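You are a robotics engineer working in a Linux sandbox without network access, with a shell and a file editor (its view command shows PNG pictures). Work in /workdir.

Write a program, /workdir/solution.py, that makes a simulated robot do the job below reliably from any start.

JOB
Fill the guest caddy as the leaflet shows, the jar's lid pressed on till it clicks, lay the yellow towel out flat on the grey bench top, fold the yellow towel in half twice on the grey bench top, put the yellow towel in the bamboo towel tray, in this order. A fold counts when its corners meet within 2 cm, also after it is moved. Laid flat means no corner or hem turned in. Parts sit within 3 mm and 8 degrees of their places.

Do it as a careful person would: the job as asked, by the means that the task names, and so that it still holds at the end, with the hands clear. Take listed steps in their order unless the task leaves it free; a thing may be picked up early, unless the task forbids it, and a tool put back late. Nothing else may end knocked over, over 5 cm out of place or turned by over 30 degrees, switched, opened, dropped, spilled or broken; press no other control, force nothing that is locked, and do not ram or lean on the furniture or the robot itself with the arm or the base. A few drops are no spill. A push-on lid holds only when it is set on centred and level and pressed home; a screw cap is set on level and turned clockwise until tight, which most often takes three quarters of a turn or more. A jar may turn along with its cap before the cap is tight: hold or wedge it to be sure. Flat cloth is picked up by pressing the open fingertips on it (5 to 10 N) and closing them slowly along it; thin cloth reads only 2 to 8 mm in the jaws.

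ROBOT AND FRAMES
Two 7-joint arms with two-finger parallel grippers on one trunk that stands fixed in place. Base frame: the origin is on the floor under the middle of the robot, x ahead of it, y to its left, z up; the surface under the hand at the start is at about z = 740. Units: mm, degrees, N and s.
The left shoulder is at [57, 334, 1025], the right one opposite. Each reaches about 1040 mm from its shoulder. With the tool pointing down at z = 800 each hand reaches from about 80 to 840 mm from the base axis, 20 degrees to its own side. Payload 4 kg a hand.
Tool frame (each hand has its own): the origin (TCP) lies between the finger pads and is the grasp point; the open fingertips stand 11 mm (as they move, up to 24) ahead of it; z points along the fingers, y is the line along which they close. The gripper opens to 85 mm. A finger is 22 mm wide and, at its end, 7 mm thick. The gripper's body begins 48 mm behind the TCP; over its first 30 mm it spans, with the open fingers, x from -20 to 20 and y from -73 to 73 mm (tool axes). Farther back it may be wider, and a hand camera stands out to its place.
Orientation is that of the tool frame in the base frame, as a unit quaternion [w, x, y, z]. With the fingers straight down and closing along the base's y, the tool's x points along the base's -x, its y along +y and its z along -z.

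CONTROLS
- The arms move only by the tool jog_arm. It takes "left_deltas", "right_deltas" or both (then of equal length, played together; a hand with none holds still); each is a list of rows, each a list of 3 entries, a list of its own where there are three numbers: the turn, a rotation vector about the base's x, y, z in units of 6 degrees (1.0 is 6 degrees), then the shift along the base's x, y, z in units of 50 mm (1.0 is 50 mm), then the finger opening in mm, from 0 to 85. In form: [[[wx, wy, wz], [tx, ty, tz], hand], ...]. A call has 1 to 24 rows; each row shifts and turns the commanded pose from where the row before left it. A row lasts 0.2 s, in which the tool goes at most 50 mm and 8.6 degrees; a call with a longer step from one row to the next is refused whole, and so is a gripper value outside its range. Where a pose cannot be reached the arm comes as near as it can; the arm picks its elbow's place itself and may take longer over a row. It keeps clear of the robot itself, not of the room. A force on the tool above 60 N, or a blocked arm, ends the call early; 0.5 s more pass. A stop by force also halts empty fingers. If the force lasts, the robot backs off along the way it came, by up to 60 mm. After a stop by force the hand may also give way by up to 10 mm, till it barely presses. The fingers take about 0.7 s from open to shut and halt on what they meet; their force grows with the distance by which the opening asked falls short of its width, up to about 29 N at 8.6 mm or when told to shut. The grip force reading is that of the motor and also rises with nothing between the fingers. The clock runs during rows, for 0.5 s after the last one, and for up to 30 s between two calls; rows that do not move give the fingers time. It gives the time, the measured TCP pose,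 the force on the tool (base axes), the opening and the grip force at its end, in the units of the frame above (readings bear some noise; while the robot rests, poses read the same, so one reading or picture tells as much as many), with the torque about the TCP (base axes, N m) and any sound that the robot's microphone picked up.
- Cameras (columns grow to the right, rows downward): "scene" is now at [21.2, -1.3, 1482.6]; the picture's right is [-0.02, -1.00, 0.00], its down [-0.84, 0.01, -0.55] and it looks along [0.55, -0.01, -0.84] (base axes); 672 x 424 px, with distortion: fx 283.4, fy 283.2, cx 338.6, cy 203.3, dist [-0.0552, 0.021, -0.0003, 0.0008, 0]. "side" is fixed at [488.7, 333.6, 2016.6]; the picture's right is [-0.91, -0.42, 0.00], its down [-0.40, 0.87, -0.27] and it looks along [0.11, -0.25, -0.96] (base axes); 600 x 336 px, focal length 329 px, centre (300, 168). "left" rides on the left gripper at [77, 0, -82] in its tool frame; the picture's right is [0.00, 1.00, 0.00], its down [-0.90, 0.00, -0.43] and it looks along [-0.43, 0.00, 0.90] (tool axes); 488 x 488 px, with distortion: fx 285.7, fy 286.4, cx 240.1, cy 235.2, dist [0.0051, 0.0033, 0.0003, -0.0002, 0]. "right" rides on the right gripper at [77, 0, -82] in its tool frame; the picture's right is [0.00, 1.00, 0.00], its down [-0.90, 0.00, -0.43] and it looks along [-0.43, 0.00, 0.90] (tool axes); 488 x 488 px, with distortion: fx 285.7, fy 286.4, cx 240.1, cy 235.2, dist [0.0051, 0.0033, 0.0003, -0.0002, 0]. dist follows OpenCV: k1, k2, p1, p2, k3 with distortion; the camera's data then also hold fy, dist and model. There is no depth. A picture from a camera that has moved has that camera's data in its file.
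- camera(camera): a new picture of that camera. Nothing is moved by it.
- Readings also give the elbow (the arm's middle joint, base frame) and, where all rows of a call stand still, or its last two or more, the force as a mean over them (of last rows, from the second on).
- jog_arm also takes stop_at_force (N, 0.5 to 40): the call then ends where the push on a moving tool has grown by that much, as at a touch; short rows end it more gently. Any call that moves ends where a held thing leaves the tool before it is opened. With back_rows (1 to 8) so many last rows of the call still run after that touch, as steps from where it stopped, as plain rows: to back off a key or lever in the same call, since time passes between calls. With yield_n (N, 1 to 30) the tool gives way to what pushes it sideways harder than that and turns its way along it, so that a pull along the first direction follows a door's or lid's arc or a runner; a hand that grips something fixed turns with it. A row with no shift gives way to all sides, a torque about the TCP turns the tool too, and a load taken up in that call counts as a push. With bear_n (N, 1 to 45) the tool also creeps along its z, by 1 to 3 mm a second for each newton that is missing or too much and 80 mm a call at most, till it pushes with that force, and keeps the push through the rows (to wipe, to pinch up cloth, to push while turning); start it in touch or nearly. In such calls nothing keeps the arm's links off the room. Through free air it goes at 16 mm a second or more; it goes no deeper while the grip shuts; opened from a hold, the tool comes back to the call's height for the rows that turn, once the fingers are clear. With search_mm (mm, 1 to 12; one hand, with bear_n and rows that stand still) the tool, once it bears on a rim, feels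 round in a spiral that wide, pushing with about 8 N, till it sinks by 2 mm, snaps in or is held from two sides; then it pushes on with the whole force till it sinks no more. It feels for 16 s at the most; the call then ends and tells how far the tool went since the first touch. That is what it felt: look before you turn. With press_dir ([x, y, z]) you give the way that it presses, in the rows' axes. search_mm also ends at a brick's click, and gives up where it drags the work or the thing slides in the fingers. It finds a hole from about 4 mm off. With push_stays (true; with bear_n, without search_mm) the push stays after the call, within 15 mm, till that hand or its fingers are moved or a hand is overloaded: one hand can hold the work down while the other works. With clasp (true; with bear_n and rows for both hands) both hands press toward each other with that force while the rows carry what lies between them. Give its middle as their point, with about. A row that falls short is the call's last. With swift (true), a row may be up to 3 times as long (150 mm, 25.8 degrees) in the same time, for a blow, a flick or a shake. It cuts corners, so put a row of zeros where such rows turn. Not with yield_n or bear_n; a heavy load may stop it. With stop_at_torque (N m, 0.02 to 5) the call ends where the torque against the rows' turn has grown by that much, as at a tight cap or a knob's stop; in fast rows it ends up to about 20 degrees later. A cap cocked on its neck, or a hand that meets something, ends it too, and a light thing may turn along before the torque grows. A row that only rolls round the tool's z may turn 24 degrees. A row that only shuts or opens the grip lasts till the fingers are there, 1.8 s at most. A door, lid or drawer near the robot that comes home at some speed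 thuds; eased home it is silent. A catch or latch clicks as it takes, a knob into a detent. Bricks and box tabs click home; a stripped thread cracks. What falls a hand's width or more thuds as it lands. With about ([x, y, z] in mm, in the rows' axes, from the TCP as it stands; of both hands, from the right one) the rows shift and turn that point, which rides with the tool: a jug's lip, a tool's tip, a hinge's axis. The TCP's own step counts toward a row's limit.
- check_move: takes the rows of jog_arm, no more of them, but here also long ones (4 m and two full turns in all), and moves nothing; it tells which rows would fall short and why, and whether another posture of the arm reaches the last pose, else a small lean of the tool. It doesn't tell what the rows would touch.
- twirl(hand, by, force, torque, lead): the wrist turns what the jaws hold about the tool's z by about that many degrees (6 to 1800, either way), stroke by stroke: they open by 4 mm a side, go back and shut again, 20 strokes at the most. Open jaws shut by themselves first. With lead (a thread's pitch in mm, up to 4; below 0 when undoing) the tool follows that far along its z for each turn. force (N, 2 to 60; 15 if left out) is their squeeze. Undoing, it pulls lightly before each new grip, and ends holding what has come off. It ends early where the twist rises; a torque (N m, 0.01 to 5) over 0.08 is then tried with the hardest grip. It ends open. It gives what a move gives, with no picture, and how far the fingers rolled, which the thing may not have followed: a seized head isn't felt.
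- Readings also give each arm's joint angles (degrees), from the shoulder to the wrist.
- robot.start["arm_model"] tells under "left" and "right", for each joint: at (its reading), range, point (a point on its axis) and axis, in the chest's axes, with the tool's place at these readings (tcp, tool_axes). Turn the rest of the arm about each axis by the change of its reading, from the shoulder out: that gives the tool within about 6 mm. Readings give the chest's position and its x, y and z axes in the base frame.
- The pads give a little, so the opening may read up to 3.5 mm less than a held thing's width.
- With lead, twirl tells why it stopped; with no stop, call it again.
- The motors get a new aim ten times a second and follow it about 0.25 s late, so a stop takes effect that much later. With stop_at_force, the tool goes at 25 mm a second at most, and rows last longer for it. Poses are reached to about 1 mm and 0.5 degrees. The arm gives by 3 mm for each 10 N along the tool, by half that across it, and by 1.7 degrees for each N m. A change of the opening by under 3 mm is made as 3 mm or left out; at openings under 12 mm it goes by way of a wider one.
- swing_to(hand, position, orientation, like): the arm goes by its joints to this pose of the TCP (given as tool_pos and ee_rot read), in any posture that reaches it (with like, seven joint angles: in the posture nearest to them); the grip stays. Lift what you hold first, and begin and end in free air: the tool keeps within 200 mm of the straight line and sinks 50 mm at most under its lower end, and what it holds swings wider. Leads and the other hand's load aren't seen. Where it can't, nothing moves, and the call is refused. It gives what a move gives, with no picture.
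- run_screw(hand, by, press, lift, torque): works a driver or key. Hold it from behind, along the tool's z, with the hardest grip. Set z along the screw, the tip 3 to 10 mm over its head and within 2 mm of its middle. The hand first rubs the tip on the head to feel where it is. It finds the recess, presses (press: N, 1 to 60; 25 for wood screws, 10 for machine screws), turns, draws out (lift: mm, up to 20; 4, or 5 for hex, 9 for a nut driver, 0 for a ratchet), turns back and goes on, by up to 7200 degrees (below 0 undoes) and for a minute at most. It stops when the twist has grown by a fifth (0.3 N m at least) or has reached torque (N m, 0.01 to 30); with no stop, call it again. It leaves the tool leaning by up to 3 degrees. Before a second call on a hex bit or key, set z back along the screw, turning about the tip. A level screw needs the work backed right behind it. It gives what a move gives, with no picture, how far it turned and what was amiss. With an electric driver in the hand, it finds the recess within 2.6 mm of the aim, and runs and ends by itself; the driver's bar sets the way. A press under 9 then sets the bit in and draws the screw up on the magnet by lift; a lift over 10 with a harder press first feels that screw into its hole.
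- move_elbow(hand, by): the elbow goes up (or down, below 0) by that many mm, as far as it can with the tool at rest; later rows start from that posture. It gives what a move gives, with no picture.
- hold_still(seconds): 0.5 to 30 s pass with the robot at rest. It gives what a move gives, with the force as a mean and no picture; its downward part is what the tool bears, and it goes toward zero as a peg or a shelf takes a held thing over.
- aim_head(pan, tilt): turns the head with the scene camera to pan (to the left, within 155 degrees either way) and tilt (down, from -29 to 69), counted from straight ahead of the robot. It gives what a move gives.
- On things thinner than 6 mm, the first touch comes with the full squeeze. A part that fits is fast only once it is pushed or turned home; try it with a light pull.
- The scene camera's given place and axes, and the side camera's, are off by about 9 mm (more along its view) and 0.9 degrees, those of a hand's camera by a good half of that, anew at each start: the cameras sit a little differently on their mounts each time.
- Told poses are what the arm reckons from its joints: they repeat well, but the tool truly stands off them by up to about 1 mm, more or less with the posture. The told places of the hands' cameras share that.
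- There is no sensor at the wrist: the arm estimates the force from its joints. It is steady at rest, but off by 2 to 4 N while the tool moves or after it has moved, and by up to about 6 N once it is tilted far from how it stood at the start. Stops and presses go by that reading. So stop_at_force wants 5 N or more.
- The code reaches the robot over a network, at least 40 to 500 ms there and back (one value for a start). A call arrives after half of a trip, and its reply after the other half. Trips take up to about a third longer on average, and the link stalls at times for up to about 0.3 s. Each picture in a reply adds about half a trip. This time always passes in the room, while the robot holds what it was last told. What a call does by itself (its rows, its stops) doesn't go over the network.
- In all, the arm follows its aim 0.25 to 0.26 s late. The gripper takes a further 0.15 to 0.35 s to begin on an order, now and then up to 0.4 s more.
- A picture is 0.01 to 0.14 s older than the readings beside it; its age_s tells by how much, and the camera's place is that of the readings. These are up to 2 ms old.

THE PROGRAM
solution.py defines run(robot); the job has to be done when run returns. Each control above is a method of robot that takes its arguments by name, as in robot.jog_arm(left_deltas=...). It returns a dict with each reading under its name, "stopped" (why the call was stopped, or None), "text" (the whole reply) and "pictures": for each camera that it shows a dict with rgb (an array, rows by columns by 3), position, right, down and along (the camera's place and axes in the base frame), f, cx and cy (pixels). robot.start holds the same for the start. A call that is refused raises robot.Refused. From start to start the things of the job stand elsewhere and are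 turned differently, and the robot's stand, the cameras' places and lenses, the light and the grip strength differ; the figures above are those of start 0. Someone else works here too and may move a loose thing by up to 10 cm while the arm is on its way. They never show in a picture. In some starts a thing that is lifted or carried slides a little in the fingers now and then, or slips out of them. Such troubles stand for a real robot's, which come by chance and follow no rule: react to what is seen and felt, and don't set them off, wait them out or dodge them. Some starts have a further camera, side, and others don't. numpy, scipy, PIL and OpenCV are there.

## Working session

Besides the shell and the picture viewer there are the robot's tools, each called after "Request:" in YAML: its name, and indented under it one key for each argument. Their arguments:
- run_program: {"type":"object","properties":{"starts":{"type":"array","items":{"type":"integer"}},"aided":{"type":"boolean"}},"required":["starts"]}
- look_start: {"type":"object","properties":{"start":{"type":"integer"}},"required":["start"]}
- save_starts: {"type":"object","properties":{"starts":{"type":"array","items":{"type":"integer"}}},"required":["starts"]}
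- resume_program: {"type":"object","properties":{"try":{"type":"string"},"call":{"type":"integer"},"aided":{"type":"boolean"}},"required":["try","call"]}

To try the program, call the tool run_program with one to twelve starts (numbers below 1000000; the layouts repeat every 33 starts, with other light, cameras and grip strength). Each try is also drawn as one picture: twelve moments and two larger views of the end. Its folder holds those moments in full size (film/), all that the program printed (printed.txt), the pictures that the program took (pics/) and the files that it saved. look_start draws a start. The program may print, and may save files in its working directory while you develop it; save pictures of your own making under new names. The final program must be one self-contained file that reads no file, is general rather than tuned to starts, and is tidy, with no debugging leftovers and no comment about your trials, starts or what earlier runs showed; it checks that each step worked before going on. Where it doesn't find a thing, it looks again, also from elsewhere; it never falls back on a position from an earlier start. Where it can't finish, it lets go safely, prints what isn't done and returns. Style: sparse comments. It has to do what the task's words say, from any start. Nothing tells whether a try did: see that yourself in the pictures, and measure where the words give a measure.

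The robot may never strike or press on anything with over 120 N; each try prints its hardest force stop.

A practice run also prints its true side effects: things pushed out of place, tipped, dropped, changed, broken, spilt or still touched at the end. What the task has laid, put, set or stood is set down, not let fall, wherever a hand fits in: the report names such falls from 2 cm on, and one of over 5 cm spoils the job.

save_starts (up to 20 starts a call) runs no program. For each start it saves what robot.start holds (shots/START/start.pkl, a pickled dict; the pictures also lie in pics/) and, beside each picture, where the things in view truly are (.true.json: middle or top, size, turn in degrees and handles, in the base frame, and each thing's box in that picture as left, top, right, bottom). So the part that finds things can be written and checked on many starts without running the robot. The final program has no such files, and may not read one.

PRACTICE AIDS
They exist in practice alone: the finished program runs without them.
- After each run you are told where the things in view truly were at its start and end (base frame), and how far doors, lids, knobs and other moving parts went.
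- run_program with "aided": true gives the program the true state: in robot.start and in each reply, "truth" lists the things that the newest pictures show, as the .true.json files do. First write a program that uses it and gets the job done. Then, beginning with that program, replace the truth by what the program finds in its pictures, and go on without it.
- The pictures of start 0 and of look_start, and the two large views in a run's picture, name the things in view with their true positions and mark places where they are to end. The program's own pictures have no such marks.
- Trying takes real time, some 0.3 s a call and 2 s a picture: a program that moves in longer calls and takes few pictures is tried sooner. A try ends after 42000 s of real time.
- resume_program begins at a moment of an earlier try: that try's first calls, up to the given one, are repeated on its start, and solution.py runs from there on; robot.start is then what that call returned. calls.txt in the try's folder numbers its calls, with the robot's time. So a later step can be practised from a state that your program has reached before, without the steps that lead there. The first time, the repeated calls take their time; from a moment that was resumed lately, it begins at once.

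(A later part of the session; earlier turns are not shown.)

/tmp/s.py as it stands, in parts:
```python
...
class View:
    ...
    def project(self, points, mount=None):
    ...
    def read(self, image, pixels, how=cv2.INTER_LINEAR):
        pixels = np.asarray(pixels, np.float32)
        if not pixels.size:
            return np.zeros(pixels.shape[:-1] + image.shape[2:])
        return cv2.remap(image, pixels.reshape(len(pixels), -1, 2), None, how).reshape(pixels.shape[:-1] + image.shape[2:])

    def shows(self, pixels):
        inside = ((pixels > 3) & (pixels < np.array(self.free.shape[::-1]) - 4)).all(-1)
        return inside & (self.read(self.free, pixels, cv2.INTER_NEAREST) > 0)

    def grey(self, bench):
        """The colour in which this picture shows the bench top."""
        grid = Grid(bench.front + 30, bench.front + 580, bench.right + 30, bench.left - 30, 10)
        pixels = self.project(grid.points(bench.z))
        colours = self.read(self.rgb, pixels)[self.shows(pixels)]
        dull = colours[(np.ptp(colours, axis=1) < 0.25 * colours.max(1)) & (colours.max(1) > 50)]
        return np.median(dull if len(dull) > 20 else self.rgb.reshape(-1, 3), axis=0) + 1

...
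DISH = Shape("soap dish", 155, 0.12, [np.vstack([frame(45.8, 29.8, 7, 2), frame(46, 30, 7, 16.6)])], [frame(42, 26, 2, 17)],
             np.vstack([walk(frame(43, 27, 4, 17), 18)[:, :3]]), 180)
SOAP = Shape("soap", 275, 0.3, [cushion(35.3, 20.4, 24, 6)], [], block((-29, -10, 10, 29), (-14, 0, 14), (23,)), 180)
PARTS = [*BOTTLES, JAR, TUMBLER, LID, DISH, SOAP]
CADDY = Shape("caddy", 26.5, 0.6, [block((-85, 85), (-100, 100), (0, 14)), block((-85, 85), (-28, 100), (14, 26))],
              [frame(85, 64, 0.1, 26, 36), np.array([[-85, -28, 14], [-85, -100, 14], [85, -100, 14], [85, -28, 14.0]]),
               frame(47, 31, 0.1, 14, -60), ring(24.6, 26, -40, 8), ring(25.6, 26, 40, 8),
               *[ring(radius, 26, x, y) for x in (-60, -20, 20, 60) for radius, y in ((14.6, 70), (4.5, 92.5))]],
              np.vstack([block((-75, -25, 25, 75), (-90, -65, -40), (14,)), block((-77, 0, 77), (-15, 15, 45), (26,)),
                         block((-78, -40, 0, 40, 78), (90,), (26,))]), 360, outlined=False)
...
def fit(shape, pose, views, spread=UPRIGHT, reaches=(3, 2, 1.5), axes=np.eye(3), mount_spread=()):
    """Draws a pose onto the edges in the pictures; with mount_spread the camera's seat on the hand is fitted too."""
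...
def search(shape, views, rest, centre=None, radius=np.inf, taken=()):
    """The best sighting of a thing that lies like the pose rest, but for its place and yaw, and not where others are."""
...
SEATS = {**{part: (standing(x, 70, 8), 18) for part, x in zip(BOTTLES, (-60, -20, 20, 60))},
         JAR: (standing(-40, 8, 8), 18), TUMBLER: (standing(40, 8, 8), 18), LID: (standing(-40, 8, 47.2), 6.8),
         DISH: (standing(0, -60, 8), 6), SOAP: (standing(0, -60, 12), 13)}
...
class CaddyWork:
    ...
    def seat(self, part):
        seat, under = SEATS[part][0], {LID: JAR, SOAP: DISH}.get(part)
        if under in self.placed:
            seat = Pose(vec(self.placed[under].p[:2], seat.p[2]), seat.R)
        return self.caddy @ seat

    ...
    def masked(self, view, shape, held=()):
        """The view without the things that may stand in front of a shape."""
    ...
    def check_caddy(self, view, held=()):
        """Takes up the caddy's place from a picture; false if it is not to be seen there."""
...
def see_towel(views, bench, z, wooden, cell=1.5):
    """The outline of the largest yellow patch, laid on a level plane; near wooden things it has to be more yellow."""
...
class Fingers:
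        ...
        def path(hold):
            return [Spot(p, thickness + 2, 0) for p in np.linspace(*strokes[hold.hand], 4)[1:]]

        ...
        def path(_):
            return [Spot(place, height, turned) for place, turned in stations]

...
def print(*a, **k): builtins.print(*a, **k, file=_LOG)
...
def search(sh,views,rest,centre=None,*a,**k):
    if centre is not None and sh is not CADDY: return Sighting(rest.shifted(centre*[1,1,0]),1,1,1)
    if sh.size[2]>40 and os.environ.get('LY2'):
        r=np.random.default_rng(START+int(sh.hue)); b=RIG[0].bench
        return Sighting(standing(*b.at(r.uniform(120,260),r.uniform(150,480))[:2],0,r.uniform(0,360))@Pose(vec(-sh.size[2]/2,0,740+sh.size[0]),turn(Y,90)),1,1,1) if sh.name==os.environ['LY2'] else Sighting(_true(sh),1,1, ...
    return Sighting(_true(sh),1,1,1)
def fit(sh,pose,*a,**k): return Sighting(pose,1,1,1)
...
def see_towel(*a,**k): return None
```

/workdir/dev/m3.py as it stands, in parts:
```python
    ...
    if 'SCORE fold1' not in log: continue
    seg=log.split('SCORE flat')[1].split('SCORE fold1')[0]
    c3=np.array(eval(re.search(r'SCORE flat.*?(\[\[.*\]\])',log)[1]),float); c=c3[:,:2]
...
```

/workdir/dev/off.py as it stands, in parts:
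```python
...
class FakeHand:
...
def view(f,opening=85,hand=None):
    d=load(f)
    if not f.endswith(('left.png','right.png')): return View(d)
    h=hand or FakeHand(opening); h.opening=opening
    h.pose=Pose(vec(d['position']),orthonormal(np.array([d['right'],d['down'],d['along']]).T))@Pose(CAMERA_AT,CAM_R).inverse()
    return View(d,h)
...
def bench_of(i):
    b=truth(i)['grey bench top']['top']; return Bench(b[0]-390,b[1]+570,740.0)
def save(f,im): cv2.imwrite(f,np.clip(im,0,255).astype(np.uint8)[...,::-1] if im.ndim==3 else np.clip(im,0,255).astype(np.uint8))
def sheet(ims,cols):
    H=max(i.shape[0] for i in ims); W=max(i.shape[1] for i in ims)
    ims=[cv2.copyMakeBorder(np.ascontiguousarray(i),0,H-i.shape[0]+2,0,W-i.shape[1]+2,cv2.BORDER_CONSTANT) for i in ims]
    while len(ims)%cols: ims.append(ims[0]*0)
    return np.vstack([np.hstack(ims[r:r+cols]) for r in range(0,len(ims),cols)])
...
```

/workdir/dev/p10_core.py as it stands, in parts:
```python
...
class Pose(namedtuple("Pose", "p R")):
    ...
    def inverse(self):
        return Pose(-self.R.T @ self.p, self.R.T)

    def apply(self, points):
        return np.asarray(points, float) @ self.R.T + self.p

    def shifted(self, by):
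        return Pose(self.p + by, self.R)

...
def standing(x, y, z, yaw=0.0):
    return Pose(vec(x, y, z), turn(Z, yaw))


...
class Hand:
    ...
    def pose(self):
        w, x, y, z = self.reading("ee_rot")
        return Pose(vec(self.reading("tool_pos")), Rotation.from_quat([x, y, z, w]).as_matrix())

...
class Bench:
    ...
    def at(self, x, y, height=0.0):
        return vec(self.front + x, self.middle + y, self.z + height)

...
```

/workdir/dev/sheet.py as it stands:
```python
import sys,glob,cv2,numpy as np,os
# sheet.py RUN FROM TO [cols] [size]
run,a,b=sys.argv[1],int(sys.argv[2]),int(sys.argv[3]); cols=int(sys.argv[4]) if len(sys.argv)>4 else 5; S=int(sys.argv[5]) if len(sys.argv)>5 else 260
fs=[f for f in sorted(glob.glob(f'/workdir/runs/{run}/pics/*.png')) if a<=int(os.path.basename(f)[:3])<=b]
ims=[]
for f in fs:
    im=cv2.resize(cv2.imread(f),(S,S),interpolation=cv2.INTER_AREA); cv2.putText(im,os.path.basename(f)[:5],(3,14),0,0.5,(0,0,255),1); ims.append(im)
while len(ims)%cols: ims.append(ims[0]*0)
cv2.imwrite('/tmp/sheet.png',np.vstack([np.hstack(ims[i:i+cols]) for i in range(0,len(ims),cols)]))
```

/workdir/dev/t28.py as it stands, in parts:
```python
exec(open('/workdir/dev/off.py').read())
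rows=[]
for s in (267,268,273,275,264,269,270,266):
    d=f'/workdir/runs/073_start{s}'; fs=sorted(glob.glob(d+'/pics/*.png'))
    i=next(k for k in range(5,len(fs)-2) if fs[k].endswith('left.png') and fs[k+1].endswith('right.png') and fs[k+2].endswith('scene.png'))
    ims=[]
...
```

View /tmp/sheet.png

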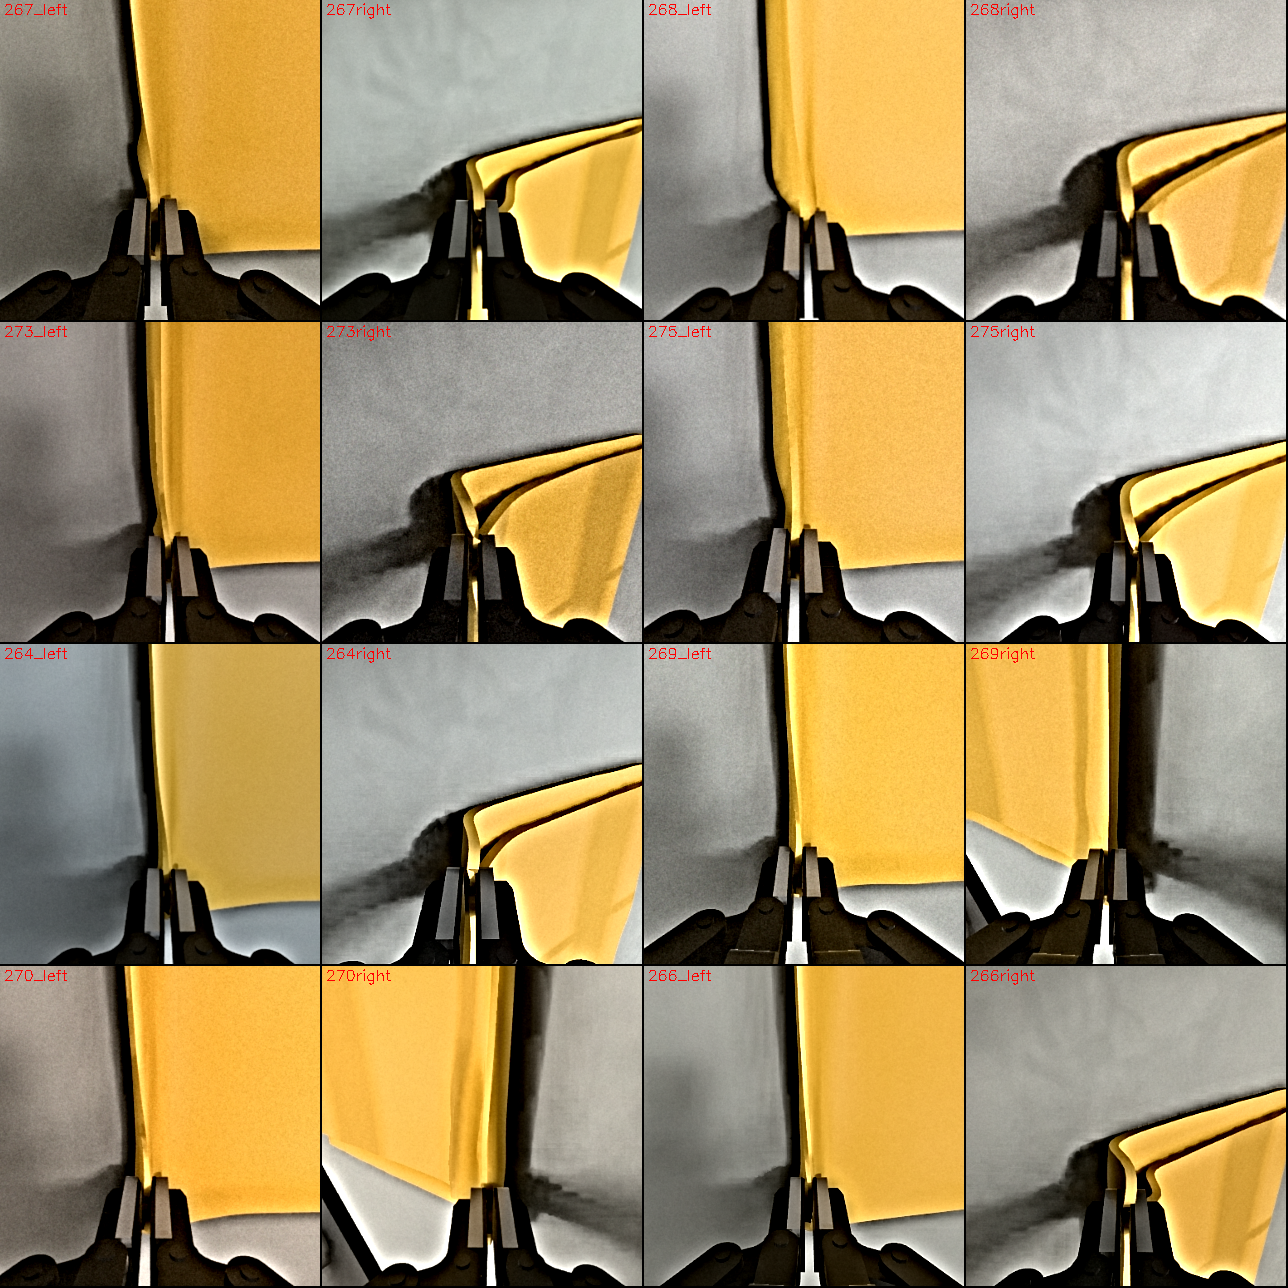

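```bash
cd /workdir; sed -n 1,55p dev/x46.py | cut -c1-230; for r in $(seq 50 71); do for d in runs/0${r}_*; do n=$(grep -c 'L[+-].* R[+-]\|L [+-].* R' $d/log.txt 2>/dev/null); [ "$n" != 0 ] && echo $d $n; done; done
```

```text
MOCK='V' in os.environ
def own(): return np.array(TRUTH['yellow towel']['own_corners'],float)
VAR=[dict(),dict(tl=30,tr=80),dict(tl=0,tr=80),dict(lat=60),dict(lat=-60),dict(line=22),dict(line=-22),dict(yaw=25),dict(yaw=-25),dict(roll=14),dict(roll=-14),dict(span=-16),dict(span=4),dict(tl=30,tr=30)]
VAR5=[dict(xb=b,e=e,t=t,r=r) for b,e,t,r in ((40,0,0,0),(40,14,0,0),(20,14,0,0),(60,14,0,0),(40,14,0,-4),(60,14,30,0),(20,14,-25,0),(40,-14,0,0),(40,14,0,0))]
def relay(w,quad):
    rig=w.rig; k5=START in K5; rig.picture('right'); c=own()[:,:2]; m=c.mean(0)
    I={('F' if p[0]>m[0] else 'N')+('L' if p[1]>m[1] else 'R'):i for i,p in enumerate(c)} if not MOCK else dict(FL=0,FR=1,NR=2,NL=3)
    print('FACE','cw' if (I['FR']-I['FL'])%4==1 else 'acw')
    def measure(tag):
        rig.picture('left'); rig.picture('right'); f=own(); ac=unit((f[I['FL']]-f[I['FR']])*[1,1,0]); A=np.array([[ac[1],-ac[0],0],ac,Z])
        print('LAY',tag,'|',*(A@(f[I['NL']]-f[I['FL']])).round(),*(A@(f[I['NR']]-f[I['FR']])).round(),'|',*berth.inverse().apply((f[I['FL']]+f[I['FR']])/2).round(),round(heading(ac)-90-berth.yaw,1),[round(float(np.degrees(np.arcsi
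    berth=standing(*w.at(105,0),w.bench.z,-10)
    left,right=quad.points[:2].mean(0),quad.points[2:].mean(0); across=unit(left-right); yaw,half=heading(across)-90,norm(left-right)/2-13
    pinches={h:Pinch(p-15*h.side*across-32.7*k5*flat(yaw),yaw+SKEW,3,56,follow=False) for h,p in zip(rig.hands,(left,right))}
    def lay(tl=65,tr=65,lat=0,line=0,yaw=0,roll=0,span=0):
        st=((-25,205,1,1),(-25,175,1,1),(35,160,1,.4),(75,140,1,0),(115,85,.77,0),(145,50,.6,0),(177,14,.54,0))
        def path(hold):
            s=hold.hand.side; out=[]
            for i,(a,h,t,k) in enumerate(st):
                f=berth@standing(a,lat*(.5-k),0,line*k); on=i<5
                out.append(Spot(f.apply([0,s*(half+span*on),0])[:2],h+s*roll*(i<4),f.yaw+yaw*on,t*(tl if s>0 else tr)))
            return out
        return path
    def lay5(xb=40,e=0,t=0,r=0):
        st=((-10,240,0,0),(0,199,0,0),(110,152,0,0),(xb,152,1,1),(xb,134,1,1),(xb+40,105,1,.7),(xb+85,58,1,.3),(xb+110,22,1,0))
        def path(hold):
            fs=[(berth@standing(a,e*k2,0,r*k2),h,k) for a,h,k,k2 in st]
            return [Spot(f.apply([0,hold.hand.side*half,0])[:2],h,f.yaw,t*k) for f,h,k in fs]
        return path
    up=lambda hold:[Spot(hold.pinch.p,70,yaw),Spot(hold.pinch.p,205,yaw)]
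    w.pinch(lambda hold:up(hold)+(lay5() if k5 else lay())(hold),pinches); w.carry(up,step=30)
    n=START%13; todo=VAR5 if k5 else [VAR[0]]+VAR[1:][n:]+VAR[1:][:n]+[VAR[0]]
    for j,v in enumerate(todo):
        path=lay5(**v) if k5 else lay(**v); tag=str(v).replace("'",'').replace(' ','')
        try:
            if j: w.carry(path,slice(2,3) if k5 else slice(3,4),step=35)
            w.carry(path,slice(1),step=30); rig.wait(0.7)
            if j==0: measure('hang')
            if k5:
                w.carry(path,slice(1,3),step=16); measure('foot'); w.carry(path,slice(3,4),step=12); measure('back'); w.carry(path,slice(4,7),step=12)
            else: w.carry(path,slice(1,6),step=16)
            measure(tag)
        except Trouble as t: print('Trouble',tag,t)
    w.carry(path,slice(-1,None),step=15); measure('down')
    if k5:
        rig.play({h:[(h.pose.shifted(hold.along*(g/2-4)),g) for g in (20,32,44,56,56)] for h,hold in w.holds.items()}); measure('open')
        rig.move({h:[h.eased(h.pose.shifted(berth.R@[25,0,12])),h.eased(h.pose.shifted(berth.R@[45,0,45]))] for h in pinches},step=10)
    else:
        rig.play({h:[(h.pose,24)] for h in pinches}); rig.move({h:[h.eased(h.pose.shifted(berth.R@[20,0,8])),h.eased(h.pose.shifted(berth.R@[40,0,46]))] for h in pinches},step=15)
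    w.withdraw(*pinches); measure('free'); w.left.park(); show('fold1',w.survey(w.right,berth.apply([95,0,0])[:2],-90,330,7).quad(berth.yaw))
K5={166,170,176,197}
@guarded
def run(robot):
    w=towel_only(robot); w=TowelWork(w.rig,w.caddy); persist(w.prepare,2); q=w.spread(); score('flat'); relay(w,q)
CAP=430
```

```bash
cd /workdir; grep -l '^LAY' runs/*/log.txt | tr '\n' ' '; python3 - <<'E'
import glob,re,collections,numpy as np
T=collections.defaultdict(list); K=[]
for f in sorted(glob.glob('/workdir/runs/*/log.txt')):
    L=[l.split('|') for l in open(f) if l.startswith('LAY')]
    if not L: continue
    R=[(l[0].split(None,1)[1].strip(),np.array(l[1].split(),float)[[0,1,3,4]]) for l in L]
    if any('xb' in t for t,_ in R):
        print(f[14:27],'K5',[(t,v.astype(int).tolist()) for t,v in R if 'xb' in t or t=='free'][:10]); continue
    base=[v for t,v in R if t=='{}']
    if not base: continue
    print(f[14:27],[v.astype(int).tolist() for v in base])
    for t,v in R:
        if t not in('hang',): T[t].append(v-np.mean(base,0))
for t,v in T.items(): print(t.ljust(16),len(v),np.mean(v,0).round(),np.std(v,0).round())
E
```

```text
runs/054_start166/log.txt runs/054_start167/log.txt runs/054_start170/log.txt runs/054_start176/log.txt runs/054_start179/log.txt runs/054_start181/log.txt runs/054_start182/log.txt runs/054_start186/log.txt runs/054_start193/log.txt runs/054_start197/log.txt 054_start166/ K5 [('{xb:40,e:0,t:0,r:0}', [44, 5, 37, 3]), ('{xb:40,e:14,t:0,r:0}', [34, 9, 40, 8]), ('{xb:20,e:14,t:0,r:0}', [38, 10, 26, 11]), ('{xb:60,e:14,t:0,r:0}', [51, 7, 49, 7]), ('{xb:40,e:14,t:0,r:-4}', [49, 11, 43, 10]), ('{xb:60,e:14,t:30,r:0}', [50, 5, 28, 7]), ('{xb:20,e:14,t:-25,r:0}', [19, 10, 29, 9]), ('{xb:40,e:-14,t:0,r:0}', [35, 3, 46, 3]), ('{xb:40,e:14,t:0,r:0}',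 [41, 11, 42, 12]), ('free', [40, 11, 41, 12])]
054_start167/ [[-15, -5, 6, -5], [-11, -6, 4, -6]]
054_start170/ K5 [('{xb:40,e:0,t:0,r:0}', [47, 4, 42, 3]), ('{xb:40,e:14,t:0,r:0}', [42, 10, 38, 7]), ('{xb:20,e:14,t:0,r:0}', [43, 9, 27, 8]), ('{xb:60,e:14,t:0,r:0}', [56, 7, 52, 5]), ('{xb:40,e:14,t:0,r:-4}', [54, 10, 42, 10]), ('{xb:60,e:14,t:30,r:0}', [47, 9, 37, 9]), ('{xb:20,e:14,t:-25,r:0}', [39, 12, 36, 10]), ('{xb:40,e:-14,t:0,r:0}', [43, 7, 42, 4]), ('{xb:40,e:14,t:0,r:0}', [52, 13, 40, 12]), ('free', [52, 13, 39, 13])]
054_start176/ K5 [('{xb:40,e:0,t:0,r:0}', [37, 2, 50, 5]), ('{xb:40,e:14,t:0,r:0}', [50, 7, 40, 7]), ('{xb:20,e:14,t:0,r:0}', [34, 9, 25, 9]), ('{xb:60,e:14,t:0,r:0}', [41, 6, 41, 7]), ('{xb:40,e:14,t:0,r:-4}', [50, 9, 38, 10]), ('{xb:60,e:14,t:30,r:0}', [51, 4, 32, 6]), ('{xb:20,e:14,t:-25,r:0}', [20, 9, 23, 8]), ('{xb:40,e:-14,t:0,r:0}', [35, 2, 43, 2]), ('{xb:40,e:14,t:0,r:0}', [48, 11, 35, 10]), ('free', [47, 10, 34, 12])]
054_start179/ [[-8, 5, -8, 3], [-3, 1, -6, 1]]
054_start181/ [[-10, 2, 2, -1], [-10, 0, -2, 1]]
054_start182/ [[-3, 1, -9, 2], [-5, 1, -2, 3]]
054_start186/ [[2, 9, -17, 7], [8, 12, -10, 10]]
054_start193/ [[-1, -1, 7, -5], [-2, 0, -9, 0]]
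054_start197/ K5 [('{xb:40,e:0,t:0,r:0}', [37, 6, 41, 6]), ('{xb:40,e:14,t:0,r:0}', [41, 10, 33, 9]), ('{xb:20,e:14,t:0,r:0}', [46, 10, 24, 10]), ('{xb:60,e:14,t:0,r:0}', [53, 9, 42, 8]), ('{xb:40,e:14,t:0,r:-4}', [59, 9, 37, 10]), ('{xb:60,e:14,t:30,r:0}', [43, 8, 26, 10]), ('{xb:20,e:14,t:-25,r:0}', [28, 12, 18, 11]), ('{xb:40,e:-14,t:0,r:0}', [35, 6, 49, 6]), ('{xb:40,e:14,t:0,r:0}', [44, 14, 34, 12]), ('free', [44, 13, 34, 13])]
{}               12 [0. 0. 0. 0.] [2. 1. 4. 1.]
{span:4}         6 [-1. -1.  6. -1.] [2. 2. 4. 1.]
{tl:30,tr:30}    6 [-5.  3. -8.  5.] [7. 3. 7. 3.]
{tl:30,tr:80}    6 [-6. -1.  2.  1.] [10.  3.  5.  3.]
{tl:0,tr:80}     6 [-8. -2.  4. -1.] [8. 3. 6. 3.]
{lat:60}         6 [ 1.  4. -5.  4.] [5. 1. 6. 2.]
{lat:-60}        6 [-7.  0. -4. -2.] [ 9.  3. 19.  3.]
{line:22}        6 [  9.   4. -14.   4.] [ 5.  3. 16.  4.]
{line:-22}       6 [-20.  -2.   4.   0.] [9. 3. 4. 3.]
{yaw:25}         6 [7. 2. 4. 2.] [4. 2. 4. 2.]
{yaw:-25}        6 [-4.  1.  0.  2.] [4. 2. 4. 3.]
{roll:14}        6 [ 2. -2.  3. -0.] [3. 2. 7. 1.]
{roll:-14}       6 [-3.  2.  4.  2.] [6. 2. 5. 2.]
{span:-16}       6 [-2. -2. -4. -2.] [2. 1. 6. 2.]
down             6 [ 1. -1.  0.  0.] [2. 2. 4. 1.]
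free             6 [ 1. -0.  0.  0.] [2. 1. 4. 1.]
```

```bash
cd /workdir; cat > dev/t29.py <<'E'
exec(open('/workdir/dev/off.py').read())
ims=[]
for d in sorted(glob.glob('/workdir/runs/073_start*')):
    s=int(d[-3:]); log=open(d+'/log.txt').read(); b=bench_of(s)
    L=re.findall(r'OFFS slack.*laid\d L *([+-]\d+) *([+-]\d+) *[+-]\d+ R *([+-]\d+) *([+-]\d+)',log)
    if not L: continue
    M=[np.array(m.split(),float) for m in re.findall(r'> calibration.*\| \[(.*)\]',log)][-2:]
    W=np.mean([float(x) for x in re.search(r'> quad (\[\[.*?\]\]).*?\] \d+ \[(.*?)\]',log[log.rfind('> quad',0,log.find('SCORE flat')):])[2].split()][1::2])
    fs=sorted(glob.glob(d+'/pics/*.png')); I=[k for k in range(5,len(fs)-2) if fs[k].endswith('left.png') and fs[k+1].endswith('right.png') and fs[k+2].endswith('scene.png')]
    berth=standing(*b.at(135,-125),-36)
    for i,l in zip(I,L):
        out=[]; pl=[]
        for f,m,side,z in zip(fs[i:i+2],M,(1,-1),(9,4)):
            v=view(f,5,FakeHand(5,m,b)); o=see_towel([v],b,740+z,[])
            r=berth.inverse().apply(np.c_[o.rim,0*o.rim[:,0]])[~o.blind]; r=r[r[:,1]*side>120]
            out.append([np.median(r[abs(r[:,0]-x)<8,1]) if (abs(r[:,0]-x)<8).sum()>5 else np.nan for x in (40,60,80,100,120,140)])
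        out=np.array(out); print(s,l,'W',294-W,'L',out[0].round(),'R',out[1].round(),'e',(out[0]-out[1]-294+W).round())
E
python3 dev/t29.py 2>&1 | grep -v Warn | cut -c1-200
```

```text
264 ('-13', '+10', '-12', '+10') W 296.0 L [ nan 162. 161. 160. 160.  nan] R [-152. -153. -153. -154. -154. -154.] e [nan 19. 19. 18. 18. nan]
266 ('-14', '+12', '-6', '+13') W 298.0 L [ nan 157. 158. 159.  nan  nan] R [-158. -158. -158. -159. -158. -158.] e [nan 17. 19. 20. nan nan]
267 ('-13', '+4', '-5', '+3') W 298.0 L [ nan  nan 153. 154.  nan  nan] R [-155. -155. -156. -156. -157. -157.] e [nan nan 11. 12. nan nan]
267 ('-11', '+3', '+12', '+2') W 298.0 L [ nan  nan 154. 154. 156.  nan] R [-155. -156. -158. -159. -159. -159.] e [nan nan 13. 15. 17. nan]
268 ('-20', '+6', '-16', '+3') W 297.0 L [ nan 141. 141. 140. 139.  nan] R [-165. -166. -167. -168. -168. -169.] e [nan 10. 11. 11. 11. nan]
268 ('-15', '+6', '-10', '+5') W 297.0 L [ nan  nan 143. 142. 142. 142.] R [-166. -167. -168. -169. -170. -169.] e [nan nan 14. 14. 14. 14.]
269 ('-9', '+16', '-14', '+18') W 296.5 L [162. 162. 161. 161.  nan  nan] R [-155. -155. -155. -157.   nan   nan] e [20. 20. 20. 22. nan nan]
269 ('-17', '+12', '-13', '+14') W 296.5 L [164. 164. 163. 163.  nan  nan] R [-151. -152. -154. -155.   nan   nan] e [19. 19. 21. 22. nan nan]
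270 ('-12', '+12', '-4', '+12') W 299.0 L [ nan 156. 154. 153.  nan  nan] R [-159. -159. -160. -160. -160.   nan] e [nan 17. 15. 14. nan nan]
271 ('-10', '+9', '-9', '+6') W 298.0 L [158. 157. 156. 156.  nan  nan] R [-155. -155. -157. -157. -158. -158.] e [14. 14. 15. 15. nan nan]
271 ('-4', '+10', '-0', '+10') W 298.0 L [ nan 157. 156. 157. 158.  nan] R [-158. -158. -159. -159. -159. -158.] e [nan 18. 17. 18. 19. nan]
272 ('-10', '+10', '-18', '+13') W 296.5 L [ nan 161. 159. 159.  nan  nan] R [-156. -156. -155. -155. -155. -154.] e [nan 20. 18. 17. nan nan]
273 ('-15', '+5', '-17', '+4') W 298.0 L [ nan  nan 149. 149. 149.  nan] R [-159. -160. -161. -162. -163. -163.] e [nan nan 12. 13. 13. nan]
273 ('-6', '+7', '-1', '+6') W 298.0 L [ nan  nan 151. 150. 150. 152.] R [-161. -163. -164. -164. -165. -165.] e [nan nan 16. 17. 17. 19.]
274 ('-14', '+11', '-16', '+10') W 297.0 L [ nan  nan 155. 155.  nan  nan] R [-159. -159. -160. -161. -161. -161.] e [nan nan 18. 19. nan nan]
275 ('-14', '+9', '-15', '+7') W 295.5 L [ nan  nan 151. 151.  nan  nan] R [-157. -158. -158. -159. -159. -159.] e [nan nan 14. 14. nan nan]
275 ('-10', '+8', '-9', '+7') W 295.5 L [ nan  nan 153. 153. 154. 155.] R [-157. -158. -159. -159. -160. -160.] e [nan nan 17. 17. 19. 20.]
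```

```bash
cd /workdir; python3 - <<'E'
import glob,cv2,numpy as np,re
seen={}
for d in sorted(glob.glob('runs/*_start*'))+glob.glob('shots/*'):
    s=int(re.findall(r'\d+',d)[-1])
    for c in('left','right'):
        f=glob.glob(f'{d}/pics/000_{c}.png')
        if f and (s,c) not in seen:
            im=cv2.imread(f[0]); seen[s,c]=(round(float(im.mean())),round(float((im.max(2)>250).mean()),2))
v=sorted(seen.items(),key=lambda kv:-kv[1][1]); print(len(v),v[:10]); print(sorted(seen.items(),key=lambda kv:kv[1][0])[:4], np.percentile([x[0] for x in seen.values()],[5,25,50,75,95]))
E
python3 dev/sheet.py 074_start313 160 232 5 256; grep -c . runs/074_start328/calls.txt; ls runs/074_start328/pics | grep -c 'left.png'
```

```text
282 [((324, 'right'), (206, 0.62)), ((139, 'right'), (196, 0.5)), ((69, 'right'), (187, 0.37)), ((129, 'left'), (187, 0.16)), ((34, 'right'), (170, 0.1)), ((12, 'right'), (162, 0.09)), ((8, 'right'), (160, 0.08)), ((135, 'right'), (158, 0.08)), ((268, 'right'), (157, 0.08)), ((309, 'right'), (172, 0.08))]
[((19, 'right'), (92, 0.0)), ((17, 'left'), (103, 0.0)), ((176, 'left'), (107, 0.0)), ((204, 'left'), (108, 0.0))] [113.05 126.   137.   146.   160.  ]
561
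81
```

View /tmp/sheet.png

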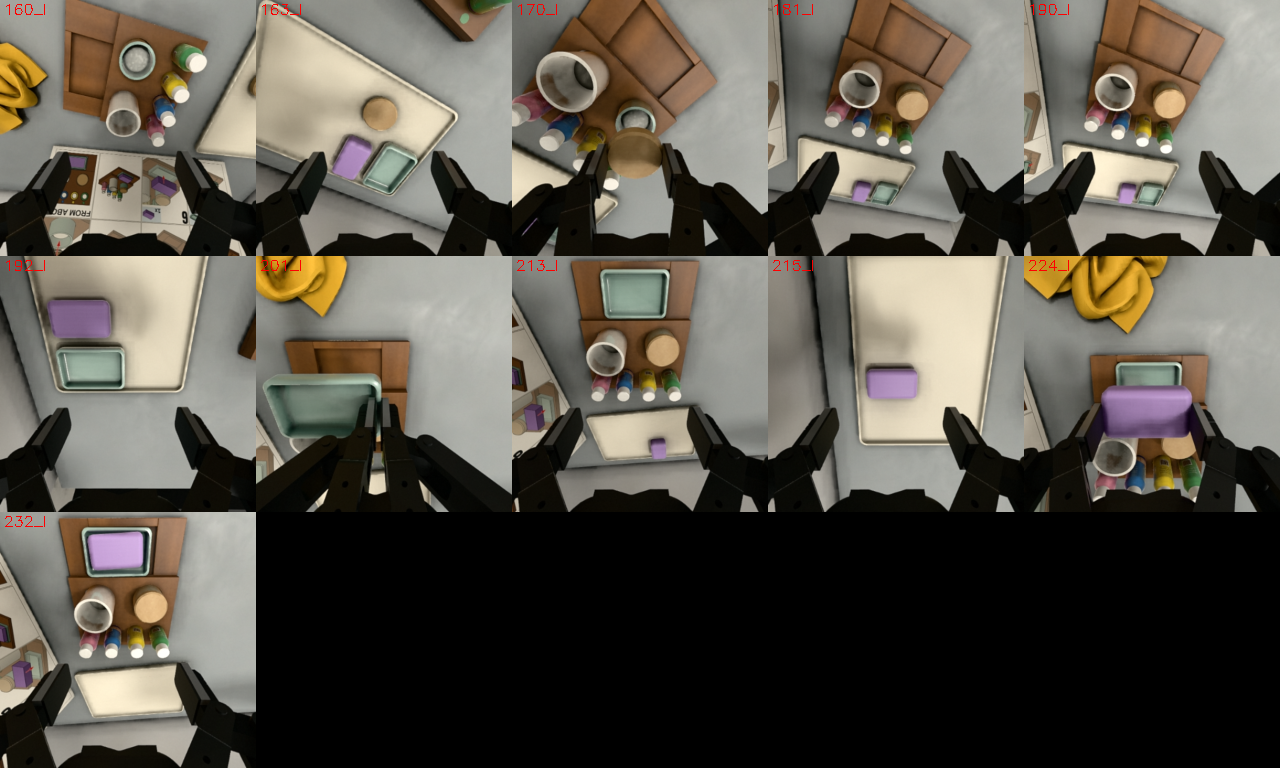

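```bash
cd /workdir; cat > dev/t30.py <<'E'
exec(open('/workdir/dev/off.py').read())
ims=[]; P=standing(661,36,740,-7)
for f in sorted(glob.glob('/workdir/runs/074_start313/pics/*t.png')):
    n=int(os.path.basename(f)[:3])
    if n<213: continue
    v=view(f); x,y=np.meshgrid(np.arange(-95,95,1.0),np.arange(0,-125,-1.0))
    px=v.project(P.apply(np.stack([x,y,0*x+22],-1).reshape(-1,3)).reshape(*x.shape,3))
    if v.shows(px).mean()<0.5: continue
    im=np.ascontiguousarray(v.read(v.rgb,px).astype(np.uint8)); cv2.putText(im,f[-13:-4],(3,12),0,.45,(255,255,0),1); ims.append(im)
save('/tmp/sheet.png',sheet(ims,6))
E
python3 dev/t30.py
```

```text
(no output)
```

View /tmp/sheet.png

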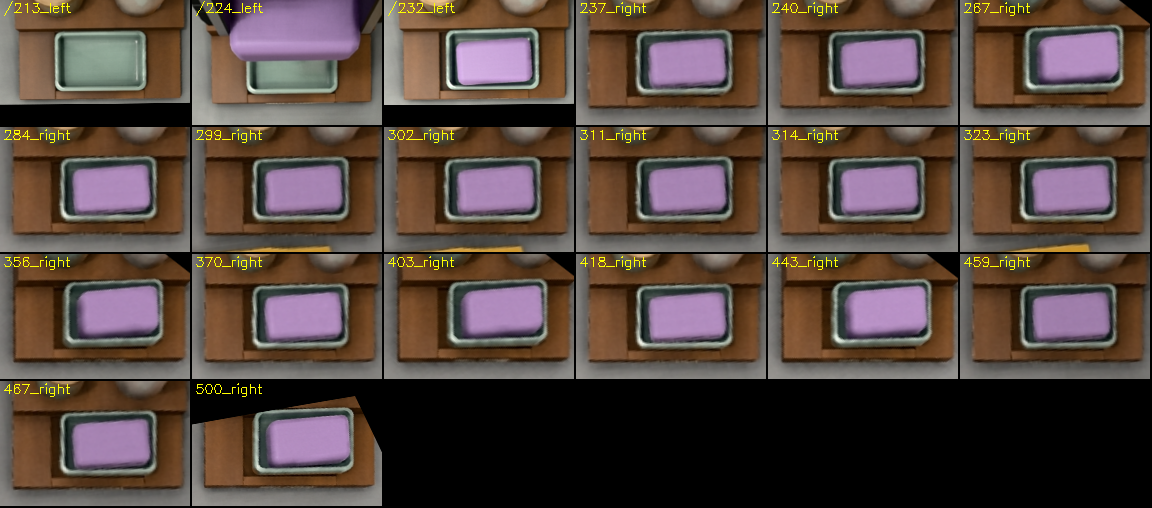

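```bash
cd /workdir; python3 dev/sheet.py 074_start328 40 460 10 128; cat > dev/t31.py <<'E'
exec(open('/workdir/dev/off.py').read())
def report(*a): pass
C={300:(503,121,-66),309:(610,99,-127),313:(661,36,-7),314:(551,49,47),321:(611,194,156),322:(598,209,-174),324:(652,116,-7),325:(598,126,-162),326:(601,209,115),327:(525,247,-49),328:(524,94,28),329:(564,221,15)}
for s,c in C.items():
    d=f'/workdir/runs/074_start{s}'; b=bench_of(s); fs=sorted(f for f in glob.glob(d+'/pics/*t.png') if '000_' not in f)
    i=[k for k,f in enumerate(fs) if f.endswith('right.png')][3]; L=[f for f in fs[:i] if f.endswith('left.png')]
    h=FakeHand(85,np.zeros(6),b); h.grey=view(L[0],85,h).grey(b); P=standing(c[0],c[1],740,c[2])
    vs=[view(f,85,h) for f in L[1:5]]; fit(CADDY,P,vs,[8,8,0,0,0,3],(12,9,9,7,5,4,3,2,1.5),mount_spread=[3.5,3.5,7,.6,.6,.6])
    v=view(L[-1],85,h); w=CaddyWork.__new__(CaddyWork); w.caddy=P; w.loose={}; w.placed={p:SEATS[p][0] for p in PARTS}; w.check_caddy(v); out=[]
    for part in (DISH,SOAP):
        m=w.masked(v,part); a=fit(part,w.seat(part),[m],[2,2,0,0,0,2],(5,4,3,2,1.5)); wide=search(part,[m],w.seat(part).shifted(-w.seat(part).p*[1,1,0]),w.seat(part).p,14)
        out+=[part.name[-4:],'%.2f'%a.merit,w.caddy.inverse().apply(a.pose.p)[:2].round(1)-[0,-60],'%.2f'%wide.merit,w.caddy.inverse().apply(wide.pose.p)[:2].round(1)-[0,-60]]
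    print(s,*out)
E
python3 dev/t31.py
```

```text
300 dish 0.85 [-0.2  0.9] 0.85 [-0.2  0.9] soap 0.74 [-0.2 -0.7] 0.72 [-0.2 -0.7]
309 dish 0.96 [-1.6 -0.3] 0.97 [-1.6 -0.3] soap 0.64 [-1.7 -1.1] 0.69 [-1.8 -1.2]
313 dish 0.60 [ 1.7 -0.1] 0.72 [10.5  0.3] soap 0.64 [-1.  -1.2] 0.77 [10.  -4.2]
314 dish 0.89 [ 3.1 -0.3] 0.89 [ 3.1 -0.3] soap 0.76 [3.2 0.1] 0.74 [3.2 0.1]
321 dish 0.80 [-2.4 -0.3] 0.80 [-2.4 -0.3] soap 0.58 [-2.3 -0.5] 0.70 [-2.5 -2.1]
322 dish 0.79 [1.4 2. ] 0.59 [ 1.6 -8.6] soap 0.58 [-0.3  3.7] 0.61 [-0.1  0.7]
324 dish 0.96 [0.3 0.1] 0.97 [0.3 0.1] soap 0.75 [-0.2  0.1] 0.76 [-0.2  0.1]
325 dish 0.80 [-0.4 -0.6] 0.81 [-0.4 -0.6] soap 0.81 [-0.9 -0.7] 0.80 [-0.9 -0.7]
326 dish 0.84 [ 0.8 -1.1] 0.83 [ 0.8 -1.1] soap 0.80 [ 0.7 -1.5] 0.79 [ 0.7 -1.5]
327 dish 0.93 [ 0.  -0.5] 0.93 [ 0.  -0.5] soap 0.58 [ 0.4 -2.5] 0.57 [ 0.3 -2.6]
328 dish 0.92 [-0.6 -0.1] 0.92 [-0.6 -0.1] soap 0.68 [ 1.9 -0.9] 0.67 [ 2.  -0.9]
329 dish 0.82 [0.3 0.1] 0.83 [0.2 0.1] soap 0.77 [ 0.8 -1.8] 0.79 [ 0.8 -1.8]
```

View /tmp/sheet.png

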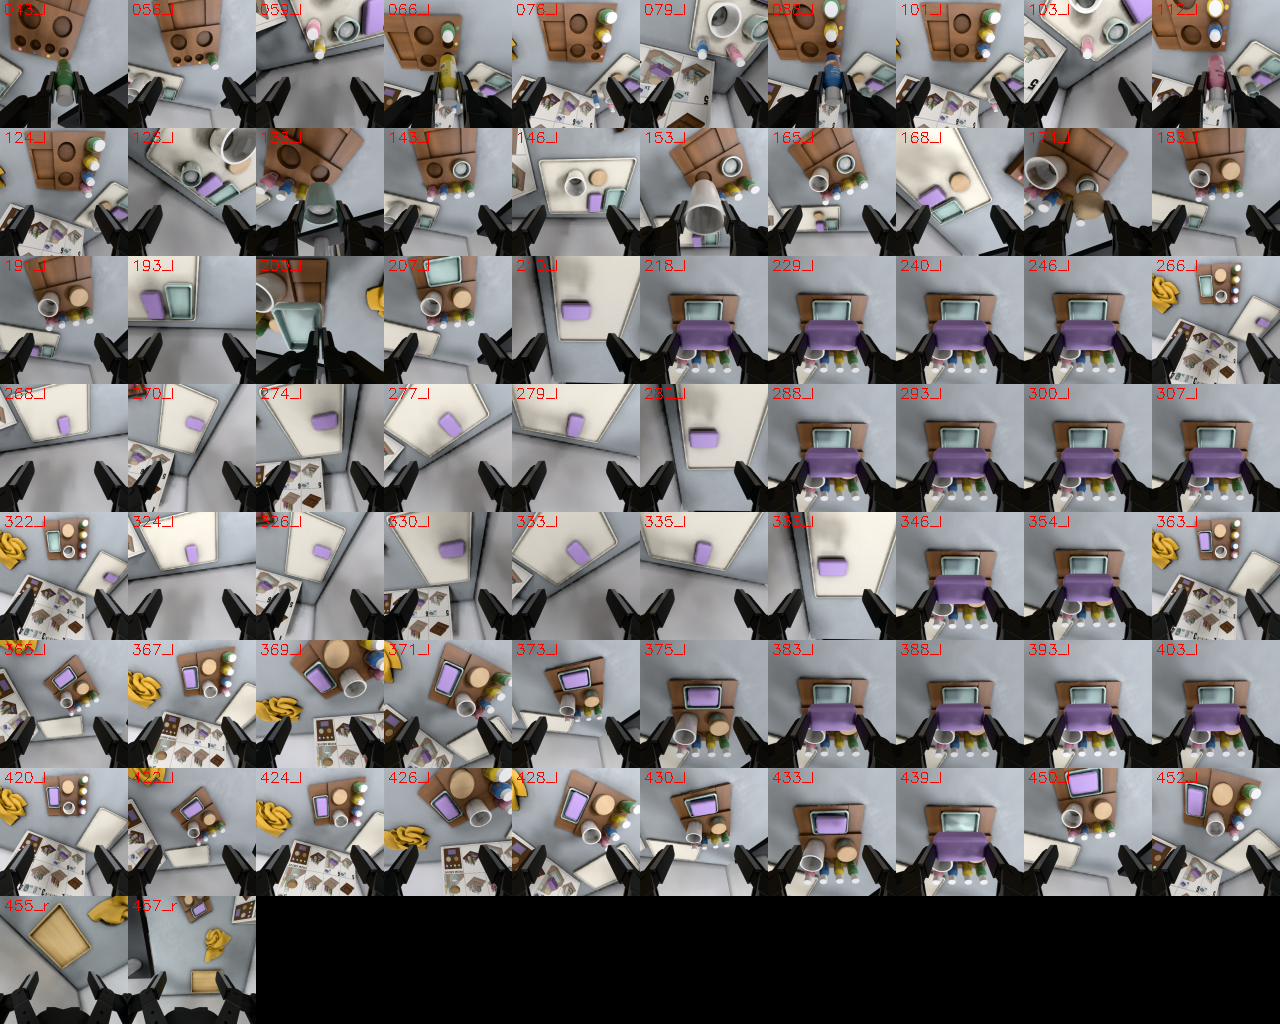

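```bash
cd /workdir; sed -n 4,17p dev/p20_vision.py; for d in runs/04[789]_*; do grep -h -E '> (grip|insert) soap [^d]' $d/log.txt | tr -s ' ' | cut -c3-70 | tr '\n' ' '; echo; done | grep . | cut -c1-200 | head -30; grep -c . runs/074_start328/calls.txt; sed -n '190,200p' runs/074_start328/calls.txt | tr '\n' ';'
```

```text
def block(x, y, z):
    return np.array(list(itertools.product(x, y, z)), float)


def gripper_blocks(opening, knuckle_width=20):
    """Corners of convex parts that enclose the gripper, in the tool frame."""
    half, tip = opening / 2, tip_ahead(opening)
    parts = [block((-21, 21), (-45, 45), (-80, -46)), block((-38, 38), (-45, 45), (-150, -80))]
    for s in (-1, 1):
        knuckle = block((-knuckle_width, knuckle_width), (s * half, s * (half + 27)), (tip - 52, tip - 40))
        parts.append(np.vstack([block((-11, 11), (s * half, s * (half + 8)), (tip,)),
                                block((-11, 11), (s * half, s * (half + 14)), (tip - 40,))]))
        parts.append(np.vstack([knuckle, block((-20, 20), (s * 10, s * (62 + half / 4)), (-80,))]))
 grip soap 70.4 [ 0. -0. 0.8]  insert soap [ 0.4 -0.8 0.9] [-0.8 -0.6 1. ] True 
 grip soap 70.0 [-0.5 -0.2 0.1]  insert soap [-0.2 0.1 1. ] [ 0.9 -0.4 1.5] True 
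 grip soap 40.0 [0. 0.1 0.8]  insert soap [ 0.6 -0.2 2.6] [0.7 0.8 0.4] True 
 grip soap 39.9 [0. 0.4 0. ]  grip soap 69.9 [0.1 0. 0.1]  insert soap [-0.1 -0.3 2.2] [-1.6 -1.1 2.1] True 
 grip soap 39.9 [0.4 0.3 0.6]  insert soap [-0.3 0.5 3.6] [0.1 0.8 1.6] True 
 grip soap 40.0 [-0. -0.1 0.6]  insert soap [ 0.9 -0.4 5.3] [ 0.3 -2.5 -0.9] True  insert soap [0.4 0.2 5.2] [-1.7 -0.5 -2.2] True 
 grip soap 69.9 [0.2 0.1 0.7]  insert soap [ 0.7 -0.1 1.4] [-0.4 -0.2 5.6] False 
561
190 308.1 s jog_arm;191 308.9 s jog_arm;192 309.9 s jog_arm;193 310.7 s jog_arm;194 312.8 s jog_arm;195 314.0 s jog_arm;196 314.9 s jog_arm;197 315.0 s camera;198 316.8 s jog_arm;199 317.6 s jog_arm;200 318.5 s jog_arm;
```

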